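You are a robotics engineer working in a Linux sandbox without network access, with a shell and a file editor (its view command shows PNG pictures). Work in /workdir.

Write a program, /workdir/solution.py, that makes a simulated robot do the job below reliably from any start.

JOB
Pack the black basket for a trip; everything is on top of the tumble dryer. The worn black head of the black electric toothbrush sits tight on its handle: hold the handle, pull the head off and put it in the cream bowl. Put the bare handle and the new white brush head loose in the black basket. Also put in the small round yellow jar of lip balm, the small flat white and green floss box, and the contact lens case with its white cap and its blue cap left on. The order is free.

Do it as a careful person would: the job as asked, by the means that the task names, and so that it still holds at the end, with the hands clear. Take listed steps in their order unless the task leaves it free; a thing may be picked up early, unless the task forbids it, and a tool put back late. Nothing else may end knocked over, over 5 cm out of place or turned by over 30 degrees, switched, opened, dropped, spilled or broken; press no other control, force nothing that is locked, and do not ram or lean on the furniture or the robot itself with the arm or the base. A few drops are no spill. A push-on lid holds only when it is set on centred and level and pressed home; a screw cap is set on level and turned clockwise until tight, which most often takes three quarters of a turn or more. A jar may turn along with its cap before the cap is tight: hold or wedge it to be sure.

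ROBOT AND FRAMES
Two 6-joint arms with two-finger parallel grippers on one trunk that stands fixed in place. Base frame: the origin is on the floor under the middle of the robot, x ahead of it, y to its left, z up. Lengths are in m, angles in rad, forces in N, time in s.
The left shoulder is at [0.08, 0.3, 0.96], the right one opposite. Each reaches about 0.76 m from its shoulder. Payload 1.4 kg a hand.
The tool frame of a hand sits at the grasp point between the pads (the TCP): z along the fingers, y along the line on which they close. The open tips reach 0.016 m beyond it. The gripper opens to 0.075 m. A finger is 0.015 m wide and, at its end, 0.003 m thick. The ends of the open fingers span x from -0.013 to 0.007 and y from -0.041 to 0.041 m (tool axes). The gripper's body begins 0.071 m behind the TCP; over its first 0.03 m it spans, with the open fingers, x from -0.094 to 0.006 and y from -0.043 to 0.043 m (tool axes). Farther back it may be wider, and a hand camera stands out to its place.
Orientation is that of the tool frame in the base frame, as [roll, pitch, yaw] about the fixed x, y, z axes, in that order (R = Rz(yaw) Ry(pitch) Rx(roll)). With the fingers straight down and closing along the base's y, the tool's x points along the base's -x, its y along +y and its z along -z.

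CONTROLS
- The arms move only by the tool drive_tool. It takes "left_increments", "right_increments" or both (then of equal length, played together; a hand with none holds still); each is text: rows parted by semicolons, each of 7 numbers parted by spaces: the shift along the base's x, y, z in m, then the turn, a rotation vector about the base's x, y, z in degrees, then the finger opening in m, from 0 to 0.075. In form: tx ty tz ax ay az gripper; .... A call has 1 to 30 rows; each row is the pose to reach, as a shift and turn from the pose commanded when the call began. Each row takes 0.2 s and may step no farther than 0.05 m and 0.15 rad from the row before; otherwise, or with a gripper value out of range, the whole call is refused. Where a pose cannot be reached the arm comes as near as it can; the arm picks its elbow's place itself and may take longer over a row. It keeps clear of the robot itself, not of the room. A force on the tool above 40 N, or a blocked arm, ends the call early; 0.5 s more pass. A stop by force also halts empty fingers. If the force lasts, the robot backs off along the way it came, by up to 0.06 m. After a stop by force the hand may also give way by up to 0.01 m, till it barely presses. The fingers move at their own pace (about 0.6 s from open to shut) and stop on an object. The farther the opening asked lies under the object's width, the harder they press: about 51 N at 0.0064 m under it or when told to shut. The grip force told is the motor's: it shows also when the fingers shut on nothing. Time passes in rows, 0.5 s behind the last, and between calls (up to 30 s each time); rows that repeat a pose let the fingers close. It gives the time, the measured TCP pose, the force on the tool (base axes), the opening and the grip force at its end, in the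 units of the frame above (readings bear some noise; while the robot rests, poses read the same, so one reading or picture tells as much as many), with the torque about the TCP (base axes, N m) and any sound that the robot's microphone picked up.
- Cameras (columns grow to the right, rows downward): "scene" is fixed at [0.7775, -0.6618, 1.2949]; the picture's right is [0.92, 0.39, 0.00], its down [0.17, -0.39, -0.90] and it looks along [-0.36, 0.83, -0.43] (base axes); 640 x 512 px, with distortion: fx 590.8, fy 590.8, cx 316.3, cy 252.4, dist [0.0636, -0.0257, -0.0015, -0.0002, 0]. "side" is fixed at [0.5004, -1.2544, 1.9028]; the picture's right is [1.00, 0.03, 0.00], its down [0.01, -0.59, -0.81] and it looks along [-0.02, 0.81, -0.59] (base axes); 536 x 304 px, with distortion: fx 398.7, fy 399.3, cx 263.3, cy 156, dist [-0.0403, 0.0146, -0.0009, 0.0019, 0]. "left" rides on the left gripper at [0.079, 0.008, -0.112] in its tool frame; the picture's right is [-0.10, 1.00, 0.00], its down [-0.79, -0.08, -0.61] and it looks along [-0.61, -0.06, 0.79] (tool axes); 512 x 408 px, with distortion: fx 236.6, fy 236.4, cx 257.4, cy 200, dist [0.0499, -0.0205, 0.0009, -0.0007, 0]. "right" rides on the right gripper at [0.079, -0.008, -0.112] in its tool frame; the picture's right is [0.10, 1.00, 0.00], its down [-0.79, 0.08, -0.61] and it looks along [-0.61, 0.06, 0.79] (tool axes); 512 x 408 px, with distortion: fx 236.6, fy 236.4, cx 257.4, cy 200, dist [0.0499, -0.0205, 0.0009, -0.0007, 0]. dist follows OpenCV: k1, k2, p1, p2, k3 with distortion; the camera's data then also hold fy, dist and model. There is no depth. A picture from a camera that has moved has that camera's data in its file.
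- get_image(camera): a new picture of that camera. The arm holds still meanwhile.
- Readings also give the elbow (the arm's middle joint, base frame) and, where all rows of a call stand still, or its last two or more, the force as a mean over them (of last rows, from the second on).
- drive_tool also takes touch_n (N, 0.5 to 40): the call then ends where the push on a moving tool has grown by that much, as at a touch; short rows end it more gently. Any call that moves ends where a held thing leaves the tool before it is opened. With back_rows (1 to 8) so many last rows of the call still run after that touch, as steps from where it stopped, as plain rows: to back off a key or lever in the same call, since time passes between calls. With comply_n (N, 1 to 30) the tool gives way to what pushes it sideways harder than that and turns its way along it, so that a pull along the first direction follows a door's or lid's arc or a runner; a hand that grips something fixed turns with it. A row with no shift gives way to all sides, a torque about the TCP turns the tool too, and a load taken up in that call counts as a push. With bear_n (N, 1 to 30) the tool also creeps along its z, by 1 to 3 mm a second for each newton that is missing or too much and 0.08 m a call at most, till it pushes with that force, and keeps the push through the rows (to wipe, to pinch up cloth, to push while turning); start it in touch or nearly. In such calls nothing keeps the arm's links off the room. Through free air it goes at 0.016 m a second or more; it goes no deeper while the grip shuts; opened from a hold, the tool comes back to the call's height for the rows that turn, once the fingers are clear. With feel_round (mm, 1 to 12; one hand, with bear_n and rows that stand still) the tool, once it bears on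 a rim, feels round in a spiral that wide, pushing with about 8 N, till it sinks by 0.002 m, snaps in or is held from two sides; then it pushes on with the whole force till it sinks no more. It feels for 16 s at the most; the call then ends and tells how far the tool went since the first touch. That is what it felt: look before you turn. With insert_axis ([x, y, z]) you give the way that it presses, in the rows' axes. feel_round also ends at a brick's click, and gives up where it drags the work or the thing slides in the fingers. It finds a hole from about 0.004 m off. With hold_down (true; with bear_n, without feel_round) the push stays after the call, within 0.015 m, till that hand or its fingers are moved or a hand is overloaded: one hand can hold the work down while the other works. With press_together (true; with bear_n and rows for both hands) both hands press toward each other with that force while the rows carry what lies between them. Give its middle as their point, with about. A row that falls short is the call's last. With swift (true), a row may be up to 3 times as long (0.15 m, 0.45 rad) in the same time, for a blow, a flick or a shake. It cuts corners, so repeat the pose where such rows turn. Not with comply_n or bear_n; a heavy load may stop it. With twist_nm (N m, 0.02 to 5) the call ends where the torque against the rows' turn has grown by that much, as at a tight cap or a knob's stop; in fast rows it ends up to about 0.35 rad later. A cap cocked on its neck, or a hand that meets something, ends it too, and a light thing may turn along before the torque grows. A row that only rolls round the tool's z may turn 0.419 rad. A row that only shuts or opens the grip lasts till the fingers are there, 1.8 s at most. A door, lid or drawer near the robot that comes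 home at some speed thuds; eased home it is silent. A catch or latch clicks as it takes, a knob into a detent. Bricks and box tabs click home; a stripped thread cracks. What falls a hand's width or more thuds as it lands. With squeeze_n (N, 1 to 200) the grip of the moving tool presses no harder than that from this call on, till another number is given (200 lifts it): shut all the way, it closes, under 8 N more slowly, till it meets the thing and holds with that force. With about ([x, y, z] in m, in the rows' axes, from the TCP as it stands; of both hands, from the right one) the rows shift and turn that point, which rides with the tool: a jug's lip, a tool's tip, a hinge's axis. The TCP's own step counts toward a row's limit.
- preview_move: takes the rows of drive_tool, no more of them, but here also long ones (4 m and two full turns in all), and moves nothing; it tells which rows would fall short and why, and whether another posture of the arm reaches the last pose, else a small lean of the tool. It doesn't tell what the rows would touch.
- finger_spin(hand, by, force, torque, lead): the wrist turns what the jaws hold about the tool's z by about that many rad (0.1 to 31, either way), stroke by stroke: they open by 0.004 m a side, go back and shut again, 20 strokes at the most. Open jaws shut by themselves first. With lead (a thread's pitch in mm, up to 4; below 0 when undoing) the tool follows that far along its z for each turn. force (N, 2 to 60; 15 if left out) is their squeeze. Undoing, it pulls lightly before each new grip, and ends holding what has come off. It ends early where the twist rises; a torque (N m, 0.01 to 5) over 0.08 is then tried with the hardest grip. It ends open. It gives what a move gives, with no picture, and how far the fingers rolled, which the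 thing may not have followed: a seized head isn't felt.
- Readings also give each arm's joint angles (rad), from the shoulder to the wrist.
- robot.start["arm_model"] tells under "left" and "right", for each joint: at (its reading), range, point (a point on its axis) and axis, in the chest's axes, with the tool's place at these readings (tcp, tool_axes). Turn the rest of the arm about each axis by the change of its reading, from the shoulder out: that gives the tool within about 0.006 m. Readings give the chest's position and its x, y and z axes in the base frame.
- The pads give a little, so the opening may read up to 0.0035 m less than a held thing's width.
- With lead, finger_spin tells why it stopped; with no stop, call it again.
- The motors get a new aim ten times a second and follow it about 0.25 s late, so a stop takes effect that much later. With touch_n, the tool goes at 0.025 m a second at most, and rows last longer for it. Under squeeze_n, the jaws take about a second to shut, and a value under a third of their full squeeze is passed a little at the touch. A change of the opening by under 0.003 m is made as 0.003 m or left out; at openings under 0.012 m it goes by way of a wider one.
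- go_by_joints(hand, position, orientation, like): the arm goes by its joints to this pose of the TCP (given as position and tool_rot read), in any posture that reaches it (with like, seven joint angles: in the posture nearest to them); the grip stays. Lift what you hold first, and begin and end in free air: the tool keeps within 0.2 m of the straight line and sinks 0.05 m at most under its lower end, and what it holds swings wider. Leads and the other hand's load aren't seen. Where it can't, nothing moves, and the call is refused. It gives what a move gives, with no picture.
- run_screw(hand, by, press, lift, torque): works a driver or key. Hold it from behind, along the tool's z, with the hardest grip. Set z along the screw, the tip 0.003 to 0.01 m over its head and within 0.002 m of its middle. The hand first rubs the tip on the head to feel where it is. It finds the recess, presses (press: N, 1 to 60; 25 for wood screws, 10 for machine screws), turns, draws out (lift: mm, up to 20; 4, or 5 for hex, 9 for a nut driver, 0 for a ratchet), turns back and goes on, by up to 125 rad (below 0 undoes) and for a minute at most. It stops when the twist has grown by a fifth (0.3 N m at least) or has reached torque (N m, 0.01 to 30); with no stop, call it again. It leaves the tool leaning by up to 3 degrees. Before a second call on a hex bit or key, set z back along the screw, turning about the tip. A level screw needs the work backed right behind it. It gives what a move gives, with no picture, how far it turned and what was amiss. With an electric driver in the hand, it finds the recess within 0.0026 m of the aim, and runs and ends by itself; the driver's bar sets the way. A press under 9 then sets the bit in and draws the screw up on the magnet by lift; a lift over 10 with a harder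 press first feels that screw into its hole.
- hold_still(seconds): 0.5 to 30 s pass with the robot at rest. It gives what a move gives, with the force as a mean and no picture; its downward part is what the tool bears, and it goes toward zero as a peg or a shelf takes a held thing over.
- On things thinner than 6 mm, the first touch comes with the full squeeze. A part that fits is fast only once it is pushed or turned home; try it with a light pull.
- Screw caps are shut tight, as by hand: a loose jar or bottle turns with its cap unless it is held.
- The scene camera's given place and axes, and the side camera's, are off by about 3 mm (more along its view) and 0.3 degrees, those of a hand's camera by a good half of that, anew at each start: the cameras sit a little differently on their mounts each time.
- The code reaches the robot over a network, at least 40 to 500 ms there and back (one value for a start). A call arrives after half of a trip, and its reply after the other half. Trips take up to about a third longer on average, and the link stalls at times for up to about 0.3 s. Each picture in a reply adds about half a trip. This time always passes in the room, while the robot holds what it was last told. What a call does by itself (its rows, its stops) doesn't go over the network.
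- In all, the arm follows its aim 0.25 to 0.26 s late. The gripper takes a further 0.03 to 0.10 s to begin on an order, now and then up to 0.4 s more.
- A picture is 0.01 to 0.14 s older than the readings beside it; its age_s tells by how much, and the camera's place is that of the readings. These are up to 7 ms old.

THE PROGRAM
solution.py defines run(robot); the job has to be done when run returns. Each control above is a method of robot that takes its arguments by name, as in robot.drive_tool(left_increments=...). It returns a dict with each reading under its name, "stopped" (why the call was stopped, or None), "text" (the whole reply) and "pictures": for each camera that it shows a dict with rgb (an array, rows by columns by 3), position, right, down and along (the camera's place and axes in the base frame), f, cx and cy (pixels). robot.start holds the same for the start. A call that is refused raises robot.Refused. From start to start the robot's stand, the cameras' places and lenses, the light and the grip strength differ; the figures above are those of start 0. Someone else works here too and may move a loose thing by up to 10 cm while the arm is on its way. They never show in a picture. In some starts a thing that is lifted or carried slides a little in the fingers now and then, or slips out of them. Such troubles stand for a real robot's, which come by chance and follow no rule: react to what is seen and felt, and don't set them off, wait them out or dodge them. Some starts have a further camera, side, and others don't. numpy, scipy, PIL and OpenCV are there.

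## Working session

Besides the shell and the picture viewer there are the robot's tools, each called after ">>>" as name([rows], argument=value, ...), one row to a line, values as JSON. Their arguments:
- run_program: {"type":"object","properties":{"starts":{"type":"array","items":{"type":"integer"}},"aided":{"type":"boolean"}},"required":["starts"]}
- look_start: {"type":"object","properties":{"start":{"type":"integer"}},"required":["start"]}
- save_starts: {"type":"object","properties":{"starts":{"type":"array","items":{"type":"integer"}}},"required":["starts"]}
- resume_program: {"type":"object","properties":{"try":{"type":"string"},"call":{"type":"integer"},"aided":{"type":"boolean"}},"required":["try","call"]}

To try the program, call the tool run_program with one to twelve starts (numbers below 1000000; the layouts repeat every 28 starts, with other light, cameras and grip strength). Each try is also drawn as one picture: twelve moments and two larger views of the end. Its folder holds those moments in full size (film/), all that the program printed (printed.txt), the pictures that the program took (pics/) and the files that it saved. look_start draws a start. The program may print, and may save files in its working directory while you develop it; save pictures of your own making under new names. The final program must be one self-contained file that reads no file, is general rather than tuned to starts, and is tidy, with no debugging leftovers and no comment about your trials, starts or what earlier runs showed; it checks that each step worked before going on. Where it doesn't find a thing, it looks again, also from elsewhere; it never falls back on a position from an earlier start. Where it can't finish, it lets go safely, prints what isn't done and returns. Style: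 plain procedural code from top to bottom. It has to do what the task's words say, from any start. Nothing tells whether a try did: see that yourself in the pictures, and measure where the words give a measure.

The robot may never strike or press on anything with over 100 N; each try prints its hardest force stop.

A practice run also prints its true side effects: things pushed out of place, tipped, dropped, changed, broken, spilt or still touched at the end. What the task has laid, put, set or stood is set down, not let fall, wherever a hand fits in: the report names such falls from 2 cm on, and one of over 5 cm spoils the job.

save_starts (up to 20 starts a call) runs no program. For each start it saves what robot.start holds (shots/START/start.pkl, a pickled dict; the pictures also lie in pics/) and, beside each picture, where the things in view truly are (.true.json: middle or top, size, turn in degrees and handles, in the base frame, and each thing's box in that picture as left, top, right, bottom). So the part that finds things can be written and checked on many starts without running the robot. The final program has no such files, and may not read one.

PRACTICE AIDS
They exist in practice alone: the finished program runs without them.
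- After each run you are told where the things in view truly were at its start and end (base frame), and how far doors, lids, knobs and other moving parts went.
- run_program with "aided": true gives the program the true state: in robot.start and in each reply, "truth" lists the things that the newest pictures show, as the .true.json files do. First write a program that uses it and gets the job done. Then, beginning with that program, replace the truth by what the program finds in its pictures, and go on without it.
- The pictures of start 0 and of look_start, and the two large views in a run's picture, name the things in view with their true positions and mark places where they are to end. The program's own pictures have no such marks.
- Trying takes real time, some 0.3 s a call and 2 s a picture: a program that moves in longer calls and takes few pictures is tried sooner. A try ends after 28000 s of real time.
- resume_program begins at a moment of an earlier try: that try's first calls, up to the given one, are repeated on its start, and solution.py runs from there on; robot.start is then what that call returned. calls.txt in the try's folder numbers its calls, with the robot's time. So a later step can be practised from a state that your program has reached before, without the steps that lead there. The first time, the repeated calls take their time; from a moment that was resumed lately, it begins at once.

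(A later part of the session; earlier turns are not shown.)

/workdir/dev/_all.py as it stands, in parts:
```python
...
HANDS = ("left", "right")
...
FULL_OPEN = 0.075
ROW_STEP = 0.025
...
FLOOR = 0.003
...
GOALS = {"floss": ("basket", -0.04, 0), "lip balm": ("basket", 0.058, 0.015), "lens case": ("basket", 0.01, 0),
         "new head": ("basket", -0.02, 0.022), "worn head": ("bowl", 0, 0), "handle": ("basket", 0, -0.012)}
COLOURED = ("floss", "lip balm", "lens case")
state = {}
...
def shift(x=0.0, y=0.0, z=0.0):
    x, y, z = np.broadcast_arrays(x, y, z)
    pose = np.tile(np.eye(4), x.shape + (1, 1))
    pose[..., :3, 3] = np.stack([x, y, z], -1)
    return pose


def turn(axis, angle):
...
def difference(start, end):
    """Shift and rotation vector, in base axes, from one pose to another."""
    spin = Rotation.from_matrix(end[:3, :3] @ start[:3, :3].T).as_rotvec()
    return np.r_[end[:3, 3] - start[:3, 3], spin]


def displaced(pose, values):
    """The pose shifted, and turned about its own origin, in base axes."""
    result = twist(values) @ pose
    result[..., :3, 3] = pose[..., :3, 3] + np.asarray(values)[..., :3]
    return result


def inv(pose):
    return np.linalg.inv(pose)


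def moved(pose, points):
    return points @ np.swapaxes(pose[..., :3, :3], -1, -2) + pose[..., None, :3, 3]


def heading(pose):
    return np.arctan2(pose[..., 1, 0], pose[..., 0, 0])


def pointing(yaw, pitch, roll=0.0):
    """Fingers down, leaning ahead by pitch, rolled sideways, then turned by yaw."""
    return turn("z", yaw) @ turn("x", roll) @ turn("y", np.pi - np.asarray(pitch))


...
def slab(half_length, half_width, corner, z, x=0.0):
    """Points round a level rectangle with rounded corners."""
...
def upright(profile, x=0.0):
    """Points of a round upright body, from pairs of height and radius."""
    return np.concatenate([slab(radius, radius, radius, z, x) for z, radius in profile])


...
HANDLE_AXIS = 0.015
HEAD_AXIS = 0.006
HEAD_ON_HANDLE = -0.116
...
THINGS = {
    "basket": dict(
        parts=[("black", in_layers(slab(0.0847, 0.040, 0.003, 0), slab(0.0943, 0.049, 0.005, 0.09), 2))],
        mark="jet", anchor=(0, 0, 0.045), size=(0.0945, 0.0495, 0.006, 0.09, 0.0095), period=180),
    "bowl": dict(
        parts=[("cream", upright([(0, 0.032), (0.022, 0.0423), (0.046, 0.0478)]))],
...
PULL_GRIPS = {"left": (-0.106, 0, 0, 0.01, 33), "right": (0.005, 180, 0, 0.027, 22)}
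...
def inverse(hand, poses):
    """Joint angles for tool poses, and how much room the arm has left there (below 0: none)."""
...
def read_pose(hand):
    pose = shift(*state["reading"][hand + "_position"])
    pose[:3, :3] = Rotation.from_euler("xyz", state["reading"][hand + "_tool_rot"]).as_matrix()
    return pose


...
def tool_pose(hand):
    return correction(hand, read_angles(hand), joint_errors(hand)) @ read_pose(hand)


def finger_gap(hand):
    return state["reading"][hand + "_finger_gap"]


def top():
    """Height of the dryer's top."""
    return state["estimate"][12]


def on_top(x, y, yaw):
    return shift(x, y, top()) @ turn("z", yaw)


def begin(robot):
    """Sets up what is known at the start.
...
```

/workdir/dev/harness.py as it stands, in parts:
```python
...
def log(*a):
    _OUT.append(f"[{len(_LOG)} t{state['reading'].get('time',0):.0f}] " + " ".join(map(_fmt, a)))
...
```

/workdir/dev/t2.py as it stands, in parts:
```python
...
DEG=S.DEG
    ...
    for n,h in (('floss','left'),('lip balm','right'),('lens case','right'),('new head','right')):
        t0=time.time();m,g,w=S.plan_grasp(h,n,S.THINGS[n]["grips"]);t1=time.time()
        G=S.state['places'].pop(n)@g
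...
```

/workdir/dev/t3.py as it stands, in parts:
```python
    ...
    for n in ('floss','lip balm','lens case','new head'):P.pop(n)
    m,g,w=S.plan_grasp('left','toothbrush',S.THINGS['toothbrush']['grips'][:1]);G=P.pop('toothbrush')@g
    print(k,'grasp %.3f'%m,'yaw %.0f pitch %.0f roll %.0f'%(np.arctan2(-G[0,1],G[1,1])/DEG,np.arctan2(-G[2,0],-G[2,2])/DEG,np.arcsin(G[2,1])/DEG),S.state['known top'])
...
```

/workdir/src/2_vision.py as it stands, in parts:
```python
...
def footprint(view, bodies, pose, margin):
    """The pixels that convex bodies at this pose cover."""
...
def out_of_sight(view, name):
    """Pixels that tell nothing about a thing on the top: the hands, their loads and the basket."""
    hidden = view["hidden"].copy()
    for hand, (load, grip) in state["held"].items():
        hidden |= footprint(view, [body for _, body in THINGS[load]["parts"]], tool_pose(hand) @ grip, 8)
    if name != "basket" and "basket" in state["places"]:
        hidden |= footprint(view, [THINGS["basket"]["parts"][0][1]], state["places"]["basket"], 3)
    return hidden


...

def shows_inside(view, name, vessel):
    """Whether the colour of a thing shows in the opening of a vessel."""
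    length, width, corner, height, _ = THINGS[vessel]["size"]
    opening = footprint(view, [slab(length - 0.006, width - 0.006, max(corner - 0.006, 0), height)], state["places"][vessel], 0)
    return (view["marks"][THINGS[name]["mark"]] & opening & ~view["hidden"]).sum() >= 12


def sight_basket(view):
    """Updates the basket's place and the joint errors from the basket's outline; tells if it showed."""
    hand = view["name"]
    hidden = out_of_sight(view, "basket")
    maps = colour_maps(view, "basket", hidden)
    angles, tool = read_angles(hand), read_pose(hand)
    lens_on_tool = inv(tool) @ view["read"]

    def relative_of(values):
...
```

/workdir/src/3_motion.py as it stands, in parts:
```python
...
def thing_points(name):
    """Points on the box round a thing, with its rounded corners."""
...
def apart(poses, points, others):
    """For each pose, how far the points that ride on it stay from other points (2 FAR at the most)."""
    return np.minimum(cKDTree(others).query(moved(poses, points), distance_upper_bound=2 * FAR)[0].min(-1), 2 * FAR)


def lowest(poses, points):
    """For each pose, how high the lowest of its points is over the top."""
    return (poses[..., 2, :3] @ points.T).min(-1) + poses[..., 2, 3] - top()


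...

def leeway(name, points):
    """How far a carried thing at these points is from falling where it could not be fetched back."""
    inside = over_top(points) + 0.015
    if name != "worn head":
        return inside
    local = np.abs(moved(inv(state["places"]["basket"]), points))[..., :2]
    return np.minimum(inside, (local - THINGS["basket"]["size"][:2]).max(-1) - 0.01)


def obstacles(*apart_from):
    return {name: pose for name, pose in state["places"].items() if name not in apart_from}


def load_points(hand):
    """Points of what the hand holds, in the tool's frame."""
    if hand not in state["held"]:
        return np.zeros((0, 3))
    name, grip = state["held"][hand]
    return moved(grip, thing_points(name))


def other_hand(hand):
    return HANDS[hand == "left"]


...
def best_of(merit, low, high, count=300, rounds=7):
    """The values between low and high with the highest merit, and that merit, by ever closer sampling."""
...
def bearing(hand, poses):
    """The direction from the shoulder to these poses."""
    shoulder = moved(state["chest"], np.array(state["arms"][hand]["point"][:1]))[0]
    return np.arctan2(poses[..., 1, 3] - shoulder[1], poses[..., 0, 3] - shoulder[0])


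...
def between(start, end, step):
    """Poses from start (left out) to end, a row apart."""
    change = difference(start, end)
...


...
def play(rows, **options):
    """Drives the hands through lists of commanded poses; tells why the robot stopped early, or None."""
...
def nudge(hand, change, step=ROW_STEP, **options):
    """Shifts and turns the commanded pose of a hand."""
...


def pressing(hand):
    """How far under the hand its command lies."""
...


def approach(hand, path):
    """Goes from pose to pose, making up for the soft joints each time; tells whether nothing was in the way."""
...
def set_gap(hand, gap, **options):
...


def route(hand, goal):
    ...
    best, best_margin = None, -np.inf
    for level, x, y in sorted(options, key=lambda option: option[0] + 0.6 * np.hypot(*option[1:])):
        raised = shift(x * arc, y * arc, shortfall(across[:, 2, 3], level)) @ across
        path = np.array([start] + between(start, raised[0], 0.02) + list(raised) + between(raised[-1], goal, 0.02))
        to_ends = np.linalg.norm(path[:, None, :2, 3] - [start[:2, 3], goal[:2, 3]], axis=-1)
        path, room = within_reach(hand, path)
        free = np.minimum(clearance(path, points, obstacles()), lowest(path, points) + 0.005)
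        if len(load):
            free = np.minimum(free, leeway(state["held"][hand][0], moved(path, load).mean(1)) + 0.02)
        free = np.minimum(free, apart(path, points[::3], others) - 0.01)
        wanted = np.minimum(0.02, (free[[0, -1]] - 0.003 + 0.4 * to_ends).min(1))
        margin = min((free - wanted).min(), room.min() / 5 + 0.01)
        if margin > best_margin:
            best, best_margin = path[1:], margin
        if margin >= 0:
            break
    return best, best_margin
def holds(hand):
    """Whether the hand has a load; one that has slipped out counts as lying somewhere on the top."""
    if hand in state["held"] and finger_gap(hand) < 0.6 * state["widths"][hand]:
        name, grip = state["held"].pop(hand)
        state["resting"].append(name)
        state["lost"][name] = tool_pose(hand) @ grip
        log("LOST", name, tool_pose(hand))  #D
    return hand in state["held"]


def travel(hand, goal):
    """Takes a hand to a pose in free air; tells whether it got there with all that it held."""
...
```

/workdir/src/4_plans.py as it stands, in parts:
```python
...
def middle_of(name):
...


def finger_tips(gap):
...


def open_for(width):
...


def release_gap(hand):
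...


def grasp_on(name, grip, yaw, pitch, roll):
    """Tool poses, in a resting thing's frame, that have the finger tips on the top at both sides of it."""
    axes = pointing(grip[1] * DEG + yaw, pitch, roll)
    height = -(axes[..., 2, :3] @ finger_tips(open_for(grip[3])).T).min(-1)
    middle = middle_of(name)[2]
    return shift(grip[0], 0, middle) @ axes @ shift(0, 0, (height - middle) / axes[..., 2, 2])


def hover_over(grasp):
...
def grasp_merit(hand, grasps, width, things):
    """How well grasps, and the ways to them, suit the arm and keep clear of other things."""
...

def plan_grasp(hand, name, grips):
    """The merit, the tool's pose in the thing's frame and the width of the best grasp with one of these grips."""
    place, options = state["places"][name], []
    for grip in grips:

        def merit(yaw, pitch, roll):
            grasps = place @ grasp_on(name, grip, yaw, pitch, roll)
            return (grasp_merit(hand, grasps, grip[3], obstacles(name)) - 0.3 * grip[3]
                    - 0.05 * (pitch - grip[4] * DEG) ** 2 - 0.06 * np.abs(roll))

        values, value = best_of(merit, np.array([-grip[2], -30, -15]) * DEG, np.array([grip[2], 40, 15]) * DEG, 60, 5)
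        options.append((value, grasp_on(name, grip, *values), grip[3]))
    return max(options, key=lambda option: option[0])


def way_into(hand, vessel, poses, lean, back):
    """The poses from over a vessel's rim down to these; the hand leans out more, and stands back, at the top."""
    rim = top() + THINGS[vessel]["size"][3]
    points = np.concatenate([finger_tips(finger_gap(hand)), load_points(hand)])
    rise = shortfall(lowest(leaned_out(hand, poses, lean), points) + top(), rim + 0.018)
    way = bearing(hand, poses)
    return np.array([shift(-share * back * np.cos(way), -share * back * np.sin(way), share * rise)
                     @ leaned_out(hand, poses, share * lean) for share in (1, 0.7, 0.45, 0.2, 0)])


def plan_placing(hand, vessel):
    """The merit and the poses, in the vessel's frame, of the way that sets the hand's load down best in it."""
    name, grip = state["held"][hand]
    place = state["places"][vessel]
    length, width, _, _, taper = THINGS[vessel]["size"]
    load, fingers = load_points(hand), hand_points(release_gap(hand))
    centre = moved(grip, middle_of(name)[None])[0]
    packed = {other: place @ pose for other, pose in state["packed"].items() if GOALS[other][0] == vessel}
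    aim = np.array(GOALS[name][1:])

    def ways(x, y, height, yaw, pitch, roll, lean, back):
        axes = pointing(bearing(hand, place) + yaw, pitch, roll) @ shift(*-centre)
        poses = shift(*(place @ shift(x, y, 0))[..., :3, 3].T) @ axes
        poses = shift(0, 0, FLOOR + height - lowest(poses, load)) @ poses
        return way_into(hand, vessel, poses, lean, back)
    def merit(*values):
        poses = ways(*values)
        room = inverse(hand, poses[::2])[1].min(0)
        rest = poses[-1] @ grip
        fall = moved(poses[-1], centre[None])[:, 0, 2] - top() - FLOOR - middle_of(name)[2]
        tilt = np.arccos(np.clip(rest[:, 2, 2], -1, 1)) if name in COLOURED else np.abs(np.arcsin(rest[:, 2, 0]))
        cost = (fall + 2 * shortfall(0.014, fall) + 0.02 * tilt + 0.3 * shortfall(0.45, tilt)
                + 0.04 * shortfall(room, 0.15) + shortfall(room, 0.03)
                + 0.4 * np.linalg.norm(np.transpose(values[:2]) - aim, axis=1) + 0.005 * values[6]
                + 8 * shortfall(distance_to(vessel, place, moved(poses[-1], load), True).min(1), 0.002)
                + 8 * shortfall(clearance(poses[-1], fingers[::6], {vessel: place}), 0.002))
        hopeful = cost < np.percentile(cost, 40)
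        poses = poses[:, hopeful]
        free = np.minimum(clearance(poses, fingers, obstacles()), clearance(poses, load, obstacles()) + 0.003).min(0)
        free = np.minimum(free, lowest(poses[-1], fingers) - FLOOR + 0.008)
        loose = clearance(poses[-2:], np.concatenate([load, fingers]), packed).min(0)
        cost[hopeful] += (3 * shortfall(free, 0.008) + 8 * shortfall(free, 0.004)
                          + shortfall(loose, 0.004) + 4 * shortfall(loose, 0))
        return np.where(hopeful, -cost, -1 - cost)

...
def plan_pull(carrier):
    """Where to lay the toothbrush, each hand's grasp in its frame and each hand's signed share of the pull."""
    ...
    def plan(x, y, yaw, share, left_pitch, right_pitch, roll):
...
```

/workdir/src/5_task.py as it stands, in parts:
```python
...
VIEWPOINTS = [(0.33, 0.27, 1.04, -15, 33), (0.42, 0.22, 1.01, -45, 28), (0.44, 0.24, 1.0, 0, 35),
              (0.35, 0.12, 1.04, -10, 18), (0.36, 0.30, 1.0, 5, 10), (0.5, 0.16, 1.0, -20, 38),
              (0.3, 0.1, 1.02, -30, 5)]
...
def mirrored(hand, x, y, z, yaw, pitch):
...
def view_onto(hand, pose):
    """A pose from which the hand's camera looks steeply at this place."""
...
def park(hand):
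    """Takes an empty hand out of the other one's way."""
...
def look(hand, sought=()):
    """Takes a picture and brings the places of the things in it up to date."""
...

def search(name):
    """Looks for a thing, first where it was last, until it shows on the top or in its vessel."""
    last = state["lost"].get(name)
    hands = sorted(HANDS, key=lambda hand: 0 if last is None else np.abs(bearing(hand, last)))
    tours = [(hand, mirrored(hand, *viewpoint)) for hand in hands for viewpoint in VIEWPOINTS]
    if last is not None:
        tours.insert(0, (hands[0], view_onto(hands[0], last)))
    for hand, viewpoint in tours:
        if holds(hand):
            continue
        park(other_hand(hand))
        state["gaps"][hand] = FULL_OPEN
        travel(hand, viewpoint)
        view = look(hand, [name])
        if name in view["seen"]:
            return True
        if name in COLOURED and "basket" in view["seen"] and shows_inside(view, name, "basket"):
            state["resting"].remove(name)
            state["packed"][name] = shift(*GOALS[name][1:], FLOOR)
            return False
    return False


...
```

```bash
cd /workdir && python - <<'E'
p='src/5_task.py';s=open(p).read()
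head=s[:s.index("def search(name)")]
s=head+'''def search(name, hands):
    """Looks for a thing, first where it was last; tells whether it showed on the top."""
    last = state["places"].get(name, state["lost"].get(name))
    hands = sorted(hands, key=lambda hand: 0 if last is None else np.abs(bearing(hand, last)))
    tour = [(hand, mirrored(hand, *viewpoint)) for hand in hands for viewpoint in VIEWPOINTS]
    if last is not None:
        tour.insert(0, (hands[0], view_onto(hands[0], last)))
    for hand, viewpoint in tour:
        park(other_hand(hand))
        if not holds(hand):
            state["gaps"][hand] = FULL_OPEN
        travel(hand, viewpoint)
        view = look(hand, [name])
        if name in view["seen"]:
            return True
        if name in state["lost"] and shows_inside(view, name):
            state["resting"].remove(name)
            state["packed"][name] = shift(*GOALS[name][1:], FLOOR)
            return False
    return False


def empty_hands():
    return [hand for hand in HANDS if not holds(hand)]


def find(name):
    return name in state["places"] or search(name, empty_hands())


def look_round():
    for hand in HANDS:
        for viewpoint in VIEWPOINTS[:3]:
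            travel(hand, mirrored(hand, *viewpoint))
            look(hand)
        park(hand)


def survey():
    """Finds the things on the top, and with the basket the errors of both arms; tells whether the basket showed."""
    play({hand: between(state["commanded"][hand], shift(0, 0, 0.1) @ state["commanded"][hand], ROW_STEP)
          for hand in HANDS})
    look_round()
    if not find("basket"):
        return False
    for name in state["resting"]:
        if name != "mug":
            find(name)
    points = np.concatenate([moved(pose, thing_points(name))[:, :2] for name, pose in state["places"].items()])
    state["known top"] = points.min(0), points.max(0)
    return True


def has_moved(name, earlier):
    """Whether a thing's place is now clearly another one; a round thing keeps its earlier heading."""
    if not THINGS[name]["period"]:
        state["places"][name] = on_top(*state["places"][name][:2, 3], heading(earlier))
    return np.abs(difference(earlier, state["places"][name]) / np.repeat([0.013, 0.17], 3)).max() > 1


# ---------------------------------------------------------------- taking and setting down

def grip(hand, name, path, width):
    """Brings the open fingers along a path, down to the top, and shuts them; tells whether they have the thing."""
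    arrived = approach(hand, path[:-1] + [shift(0, 0, -0.004) @ path[-1]])
    height = lowest(tool_pose(hand), finger_tips(finger_gap(hand)))
    log("down", arrived, height, "miss", difference(tool_pose(hand), path[-1])[:3], state["reading"][hand + "_contact_force"], "press", pressing(hand))  #D
    nudge(hand, np.r_[0, 0, pressing(hand) + 0.002, 0, 0, 0])
    if height < 0.007:
        look(hand)  #D
        set_gap(hand, 0, squeeze_n=200 if name in ("toothbrush", "handle") else 20)
        state["widths"][hand] = finger_gap(hand)
        log("gap", finger_gap(hand), state["reading"][hand + "_finger_force"])  #D
        if abs(finger_gap(hand) - width) < 0.007:
            return True
    back_off(hand, open_for(width))
    return False


def back_off(hand, gap):
    """Opens the fingers and draws them back from what lies between them."""
    set_gap(hand, gap)
    nudge(hand, np.r_[-0.05 * tool_pose(hand)[:3, 2] + [0, 0, 0.01], 0, 0, 0], 0.012)


def close_on(hand, name, grasp, width, pinned=False):
    """Goes over a resting thing, looks at it again and grips it; tells whether the fingers have it."""
    place = state["places"][name]
    log("grasp", name, hand, place @ grasp)  #D
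    state["gaps"][hand] = open_for(width)
    if not travel(hand, hover_over(place @ grasp)):
        return False
    if name not in look(hand, [name])["seen"] and not pinned:
        state["lost"][name] = state["places"].pop(name)
        return False
    if has_moved(name, place):
        return False
    return grip(hand, name, [state["places"][name] @ grasp @ shift(0, 0, back) for back in (-0.03, -0.012, 0)], width)


def in_hand(hand, name, place):
    """The pose, in the tool's frame, of a thing that lay at this place when the fingers shut on it."""
    tool = shift(0, 0, -lowest(tool_pose(hand), finger_tips(finger_gap(hand)))) @ tool_pose(hand)
    pose = inv(tool) @ place
    along = inv(pose)[0, 3] if THINGS[name]["size"][0] > 0.03 else 0
    pose[1, 3] -= moved(pose, np.array([[along, 0, middle_of(name)[2]]]))[0, 1]
    return pose


def note_load(hand, name):
    state["resting"].remove(name)
    state["taken_at"][hand] = state["places"].pop(name)
    state["held"][hand] = (name, in_hand(hand, name, state["taken_at"][hand]))


def grips_for(hand, name):
    """The grips that let this hand go on with the thing."""
    grips = THINGS[name]["grips"]
    if name == "toothbrush":
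        return [option for option in grips if option[1] == PULL_GRIPS[hand][1]]
    vessel = state["places"][GOALS[name][0]]
    over = shift(*vessel[:2, 3], top() + 0.05) @ pointing(bearing(hand, vessel), 40 * DEG)
    return grips if inverse(hand, over)[1] > 0 else []


def pick(name):
    """Takes a thing from the top with the hand that suits it best; gives that hand, or None."""
    for _ in range(5):
        if not find(name):
            return None
        plans = [(*plan_grasp(hand, name, option), option[3], hand)
                 for hand in empty_hands() for option in grips_for(hand, name)]
        if not plans:
            return None
        merit, grasp, width, hand = max(plans, key=lambda plan: plan[0])
        log("pick", name, merit)  #D
        park(other_hand(hand))
        if close_on(hand, name, grasp, width):
            note_load(hand, name)
            return hand
    return None


def set_down(hand, place):
    """Lays the hand's load on the top at this place, still between the fingers; tells whether it got there."""
    name, pose = state["held"][hand]
    goal = place @ inv(pose)
    if not travel(hand, shift(0, 0, 0.025) @ goal):
        return False
    approach(hand, [shift(0, 0, 0.01) @ goal, goal, shift(0, 0, -0.003) @ goal])
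    log("set down", name, difference(tool_pose(hand), goal)[:3], pressing(hand))  #D
    if not holds(hand):
        return False
    nudge(hand, difference(state["commanded"][hand], read_pose(hand)))
    look(hand)  #D
    place = tool_pose(hand) @ state["held"].pop(hand)[1]
    state["places"][name] = on_top(*place[:2, 3], heading(place))
    state["resting"].append(name)
    return True


def shift_grip(hand, name, grasp, width):
    """Takes a new grip on a thing just set down; the fingers stay at its sides, so that it cannot roll away."""
    set_gap(hand, finger_gap(hand) + 0.02)
    start, goal = tool_pose(hand), state["places"][name] @ grasp
    path = [shift(0, 0, 0.005) @ displaced(start, share * difference(start, goal)) for share in (0.3, 1)]
    return grip(hand, name, path + [goal], width)


def put_away(hand):
    """Sets the hand's load down in its vessel."""
    name = state["held"][hand][0]
    vessel = GOALS[name][0]
    confirmed = False
    park(other_hand(hand))
    for _ in range(5):
        if not holds(hand):
            return
        merit, way = plan_placing(hand, vessel)
        place = state["places"][vessel]
        if not travel(hand, place @ way[0]):
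            continue
        if vessel not in look(hand, [vessel])["seen"] and not confirmed:
            log("NOVESSEL")  #D
            confirmed = search(vessel, [hand])
            continue
        if has_moved(vessel, place):
            continue
        path = state["places"][vessel] @ way
        arrived = approach(hand, list(path) + [path[-1]])
        log("placed", arrived, inv(state["places"][vessel]) @ tool_pose(hand), "miss", difference(tool_pose(hand), path[-1])[:3], state["reading"][hand + "_contact_force"], pressing(hand))  #D
        look(hand)  #D
        if holds(hand) and lowest(tool_pose(hand), load_points(hand)) < 0.04:
            nudge(hand, np.r_[0, 0, max(pressing(hand) - 0.004, 0), 0, 0, 0])
            rest = inv(state["places"][vessel]) @ tool_pose(hand) @ state["held"].pop(hand)[1]
            set_gap(hand, release_gap(hand))
            state["packed"][name] = shift(*moved(rest, middle_of(name)[None])[0, :2], FLOOR) @ turn("z", heading(rest))
        approach(hand, [pose for pose in path[::-1] if pose[2, 3] > tool_pose(hand)[2, 3] + 0.005])
        look(hand)  #D


def let_go(hand):
    """Lays a load that cannot be put away back where it was taken, and draws the hand away."""
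    if holds(hand):
        set_down(hand, state["taken_at"][hand])
        state["held"].pop(hand, None)
        back_off(hand, FULL_OPEN)


def pack(name):
    """Brings a thing into its vessel, also after it has slipped or been moved."""
    for _ in range(5):
        hand = next((hand for hand in HANDS if holds(hand) and state["held"][hand][0] == name), None) or pick(name)
        if hand is None:
            return
        put_away(hand)
        let_go(hand)
        if name in state["packed"]:
            return


# ---------------------------------------------------------------- the toothbrush

def pull(shares):
    """Draws the two hands apart along the toothbrush that both grip; tells whether its head came off."""
    place = state["places"]["toothbrush"]
    parts = {"left": ("worn head", place @ shift(HEAD_ON_HANDLE, 0, HANDLE_AXIS - HEAD_AXIS)), "right": ("handle", place)}
    poses = {hand: in_hand(hand, *parts[hand]) for hand in HANDS}
    before = dict(state["commanded"])
    play({hand: between(before[hand], shift(0, 0, 0.015) @ before[hand], 0.008) for hand in HANDS})
    start = strained = {hand: tool_pose(hand) for hand in HANDS}
    off = False
    for _ in range(14):
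        if not off:
            strained = {hand: tool_pose(hand) for hand in HANDS}
        play({hand: between(pose, shift(*0.02 * shares[hand] * place[:3, 0]) @ pose, 0.005)
              for hand, pose in state["commanded"].items()})
        left, right = (difference(start[hand], tool_pose(hand))[:3] @ place[:3, 0] for hand in HANDS)
        gripping = all(finger_gap(hand) > 0.6 * state["widths"][hand] for hand in HANDS)
        off = off or "pop" in state["reading"]["text"] or (gripping and right - left > 0.06)
        log("pull", *[(inv(place)[:3, :3] @ difference(start[hand], tool_pose(hand)).reshape(2, 3).T).T.ravel().round(3) for hand in HANDS], *[finger_gap(hand) for hand in HANDS], "pop" in state["reading"]["text"])  #D
        if not gripping or (off and right - left > 0.04):
            break
    if not off:
        play({hand: between(state["commanded"][hand], before[hand], 0.01) for hand in HANDS})
        return False
    del state["places"]["toothbrush"]
    state["resting"].remove("toothbrush")
    for hand in HANDS:
        give = difference(start[hand], strained[hand])[3:] @ start[hand][:3, 1]
        state["held"][hand] = (parts[hand][0], turn("y", -give) @ poses[hand])
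        state["taken_at"][hand] = parts[hand][1]
    return True


def take_apart():
    """Lays the toothbrush where both hands reach it, holds its handle and pulls its head off; tells if it is off."""
    for _ in range(4):
        carrier = pick("toothbrush")
        if carrier is None:
            return False
        place, grasps, shares = plan_pull(carrier)
        if not set_down(carrier, place):
            let_go(carrier)
            continue
        if not shift_grip(carrier, "toothbrush", grasps[carrier], PULL_GRIPS[carrier][3]):
            continue
        helper = other_hand(carrier)
        if any(close_on(helper, "toothbrush", grasps[helper], PULL_GRIPS[helper][3], True) for _ in range(3)):
            if pull(shares):
                return True
            back_off(helper, open_for(PULL_GRIPS[helper][3]))
        back_off(carrier, FULL_OPEN)
    return False


def level_handle():
    """The pull turns the handle between the fingers; a new grip on the top makes it level again."""
    if holds("right") and set_down("right", state["taken_at"]["right"]):
        grasp = plan_grasp("right", "handle", PULL_GRIPS["right"])[1]
        if shift_grip("right", "handle", grasp, PULL_GRIPS["right"][3]):
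            note_load("right", "handle")


# ---------------------------------------------------------------- the job

def check_packed():
    """Looks over the top again and packs what still shows there."""
    names = [name for name in GOALS if name in state["packed"] or name in state["lost"] and name in state["resting"]]
    state["resting"] += [name for name in names if name not in state["resting"]]
    look_round()
    state["resting"] = [name for name in state["resting"] if name in state["places"]]
    for name in names:
        if name in state["places"]:
            log("STILL OUT", name, state["places"][name])  #D
            state["packed"].pop(name, None)
            pack(name)


def do_job():
    if not survey():
        return
    for name in ("floss", "lip balm", "lens case", "new head"):
        pack(name)
    if take_apart():
        pack("worn head")
        park("left")
        level_handle()
        pack("handle")
    check_packed()


def run(robot):
    begin(robot)
    try:
        do_job()
    except robot.Refused as refusal:
        print("A call was refused:", refusal)
    for hand in HANDS:
        let_go(hand)
        park(hand)
    for name, (vessel, _, _) in GOALS.items():
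        if name not in state["packed"]:
            print(f"Not done: the {name} is not known to be in the {vessel}.")
    log("packed", list(state["packed"]))  #D
'''
open(p,'w').write(s)

p='src/4_plans.py';s=open(p).read()
old=s[s.index("def plan_grasp"):s.index("def way_into")]
new='''def plan_grasp(hand, name, option):
    """The merit and the tool's pose, in the thing's frame, of the best grasp with one of its grips."""
    _, _, leeway, width, best_pitch = option

    def merit(yaw, pitch, roll):
        grasps = state["places"][name] @ grasp_on(name, option, yaw, pitch, roll)
        return (grasp_merit(hand, grasps, width, obstacles(name)) - 0.3 * width
                - 0.05 * (pitch - best_pitch * DEG) ** 2 - 0.06 * np.abs(roll))

    values, value = best_of(merit, np.array([-leeway, -30, -15]) * DEG, np.array([leeway, 40, 15]) * DEG, 60, 5)
    return value, grasp_on(name, option, *values)


'''
s=s.replace(old,new).replace("def grasp_on(name, grip, yaw","def grasp_on(name, option, yaw").replace("pointing(grip[1] * DEG","pointing(option[1] * DEG").replace("open_for(grip[3])","open_for(option[3])").replace("shift(grip[0], 0, middle)","shift(option[0], 0, middle)")
s=s.replace('name, grip = state["held"][hand]','name, pose_in_hand = state["held"][hand]').replace("moved(grip, middle_of","moved(pose_in_hand, middle_of").replace("poses[-1] @ grip","poses[-1] @ pose_in_hand")
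open(p,'w').write(s)
p='src/3_motion.py';s=open(p).read()
s=s.replace('''    name, grip = state["held"][hand]
    return moved(grip, thing_points(name))''','''    name, pose = state["held"][hand]
    return moved(pose, thing_points(name))''').replace('''name, grip = state["held"].pop(hand)''','''name, pose = state["held"].pop(hand)''').replace("tool_pose(hand) @ grip","tool_pose(hand) @ pose")
s=s.replace("def leeway(","def drop_margin(").replace("leeway(state","drop_margin(state")
open(p,'w').write(s)
p='src/2_vision.py';s=open(p).read()
old=s[s.index("def shows_inside"):s.index("def sight_basket")]
new='''def shows_inside(view, name):
    """Whether a thing's colour shows in the opening of its vessel, where that colour tells it apart."""
    if name not in COLOURED + ("worn head",) or GOALS[name][0] not in view["seen"]:
        return False
    vessel = GOALS[name][0]
    length, width, corner, height, _ = THINGS[vessel]["size"]
    rim = slab(length - 0.006, width - 0.006, max(corner - 0.006, 0), height)
    opening = footprint(view, [rim], state["places"][vessel], 0) & ~view["hidden"]
    return (view["marks"]["jet" if name == "worn head" else THINGS[name]["mark"]] & opening).sum() >= 12


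'''
s=s.replace(old,new)
s=s.replace('''    for hand, (load, grip) in state["held"].items():
        hidden |= footprint(view, [body for _, body in THINGS[load]["parts"]], tool_pose(hand) @ grip, 8)
    if name != "basket" and "basket" in state["places"]:
        hidden |= footprint(view, [THINGS["basket"]["parts"][0][1]], state["places"]["basket"], 3)
''','''    for hand, (load, pose) in state["held"].items():
        hidden |= footprint(view, [body for _, body in THINGS[load]["parts"]], tool_pose(hand) @ pose, 8)
    if name != "basket" and "basket" in state["places"]:
        hidden |= footprint(view, [THINGS["basket"]["parts"][0][1]], state["places"]["basket"], 3)
    if name in ("worn head", "new head") and "worn head" in state["packed"]:
        hidden |= footprint(view, [upright([(0, 0.035), (0.046, 0.055), (0.065, 0.055)])], state["places"]["bowl"], 3)
''').replace("the hands, their loads and the basket.","the hands, their loads and the vessels.")
open(p,'w').write(s)
E
python dev/build.py; cd dev; python - <<'E'
import re
for f in ('t2.py','t3.py'):
    s=open(f).read()
    s=s.replace('m,g,w=S.plan_grasp(h,n,S.THINGS[n]["grips"])','m,g,w=max([(*S.plan_grasp(h,n,o),o[3]) for o in S.THINGS[n]["grips"]],key=lambda p:p[0])').replace("m,g,w=S.plan_grasp('left','toothbrush',S.THINGS['toothbrush']['grips'][:1])","m,g=S.plan_grasp('left','toothbrush',S.THINGS['toothbrush']['grips'][0])")
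    open(f,'w').write(s)
E
python t2.py
```

```text
1508 lines
0 floss grasp -0.013 yaw -0 pitch 19 roll 0 0.042 0.71 0.2s
plan floss left merit -0.022 [-0.024 -0.007  0.003] [-55.  25.   7.   9.] 0.015
   rest [-0.024 -0.007  0.019] yaw -90 tilt 9 room [0.209 0.14 ] free 0.0073 0.0051
   1.1s
0 lip balm grasp -0.020 yaw 60 pitch 39 roll 6 0.036 0.2 0.0s
plan lip balm right merit -0.03 [0.053 0.008 0.006] [ 52.  33. -15.  13.] 0.015
   rest [0.053 0.008 0.027] yaw 25 tilt 22 room [0.447 0.141] free 0.0062 0.0111
   1.1s
0 lens case grasp -0.014 yaw -0 pitch 19 roll 0 0.028 0.69 0.1s
plan lens case right merit -0.033 [ 0.015 -0.     0.007] [ 56.  24. -11.  24.] 0.0
   rest [ 0.015 -0.     0.022] yaw 87 tilt 12 room [0.744 0.141] free 0.0074 0.0077
   1.0s
0 new head grasp -0.003 yaw -12 pitch 19 roll 0 0.0095 0.32 0.1s
plan new head right merit -0.033 [-0.025  0.007  0.016] [-19.  19.   2.   9.] 0.001
   rest [-0.025  0.007  0.026] yaw -168 tilt 2 room [0.155 0.16 ] free 0.008 0.0175
   1.0s
1 floss grasp -0.013 yaw -0 pitch 19 roll 0 0.042 0.84 0.2s
plan floss left merit -0.011 [-0.03  -0.005  0.002] [-63.  22.  -0.   1.] 0.021
   rest [-0.03  -0.005  0.015] yaw -90 tilt 4 room [0.229 0.543] free 0.0077 0.0069
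   1.0s
1 lip balm grasp -0.017 yaw 71 pitch 34 roll 2 0.036 0.24 0.0s
plan lip balm right merit -0.033 [0.037 0.012 0.002] [ 46.  32. -13.  21.] 0.028
   rest [0.037 0.012 0.022] yaw 17 tilt 15 room [0.792 0.09 ] free 0.0053 0.0093
   1.0s
1 lens case grasp -0.014 yaw -0 pitch 19 roll 0 0.028 0.64 0.1s
plan lens case right merit -0.046 [ 0.006 -0.001  0.016] [ 39.  26. -12.  11.] 0.019
   rest [ 0.006 -0.001  0.032] yaw 83 tilt 14 room [0.406 0.152] free 0.008 0.0079
   0.9s
1 new head grasp -0.003 yaw -12 pitch 19 roll 0 0.0095 0.51 0.1s
plan new head right merit -0.04 [-0.03   0.012  0.017] [-49.  19.  11.  19.] 0.028
   rest [-0.03   0.012  0.028] yaw 173 tilt 11 room [0.779 0.132] free 0.0078 0.0093
   1.0s
2 floss grasp -0.013 yaw -0 pitch 19 roll 0 0.042 0.84 0.2s
plan floss left merit -0.011 [-0.031 -0.004  0.002] [-58.  22.   0.   3.] 0.012
   rest [-0.031 -0.004  0.014] yaw -91 tilt 3 room [0.237 0.526] free 0.0074 0.008
   1.0s
2 lip balm grasp -0.016 yaw 77 pitch 33 roll 0 0.036 0.31 0.1s
plan lip balm right merit -0.024 [0.043 0.011 0.002] [49. 32. -9. 18.] 0.012
   rest [0.043 0.011 0.021] yaw 10 tilt 9 room [0.589 0.163] free 0.0053 0.0096
   1.0s
2 lens case grasp -0.014 yaw -0 pitch 19 roll 0 0.028 0.73 0.1s
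plan lens case right merit -0.036 [0.007 0.001 0.011] [ 50.  24. -10.   9.] 0.001
   rest [0.007 0.001 0.026] yaw 89 tilt 11 room [0.272 0.297] free 0.008 0.0068
   0.9s
2 new head grasp -0.003 yaw -12 pitch 19 roll 0 0.0095 0.66 0.1s
plan new head right merit -0.032 [-0.022  0.009  0.016] [-32.  19.   3.  11.] 0.028
   rest [-0.022  0.009  0.026] yaw -174 tilt 3 room [0.46 0.19] free 0.0083 0.0147
   0.9s
```

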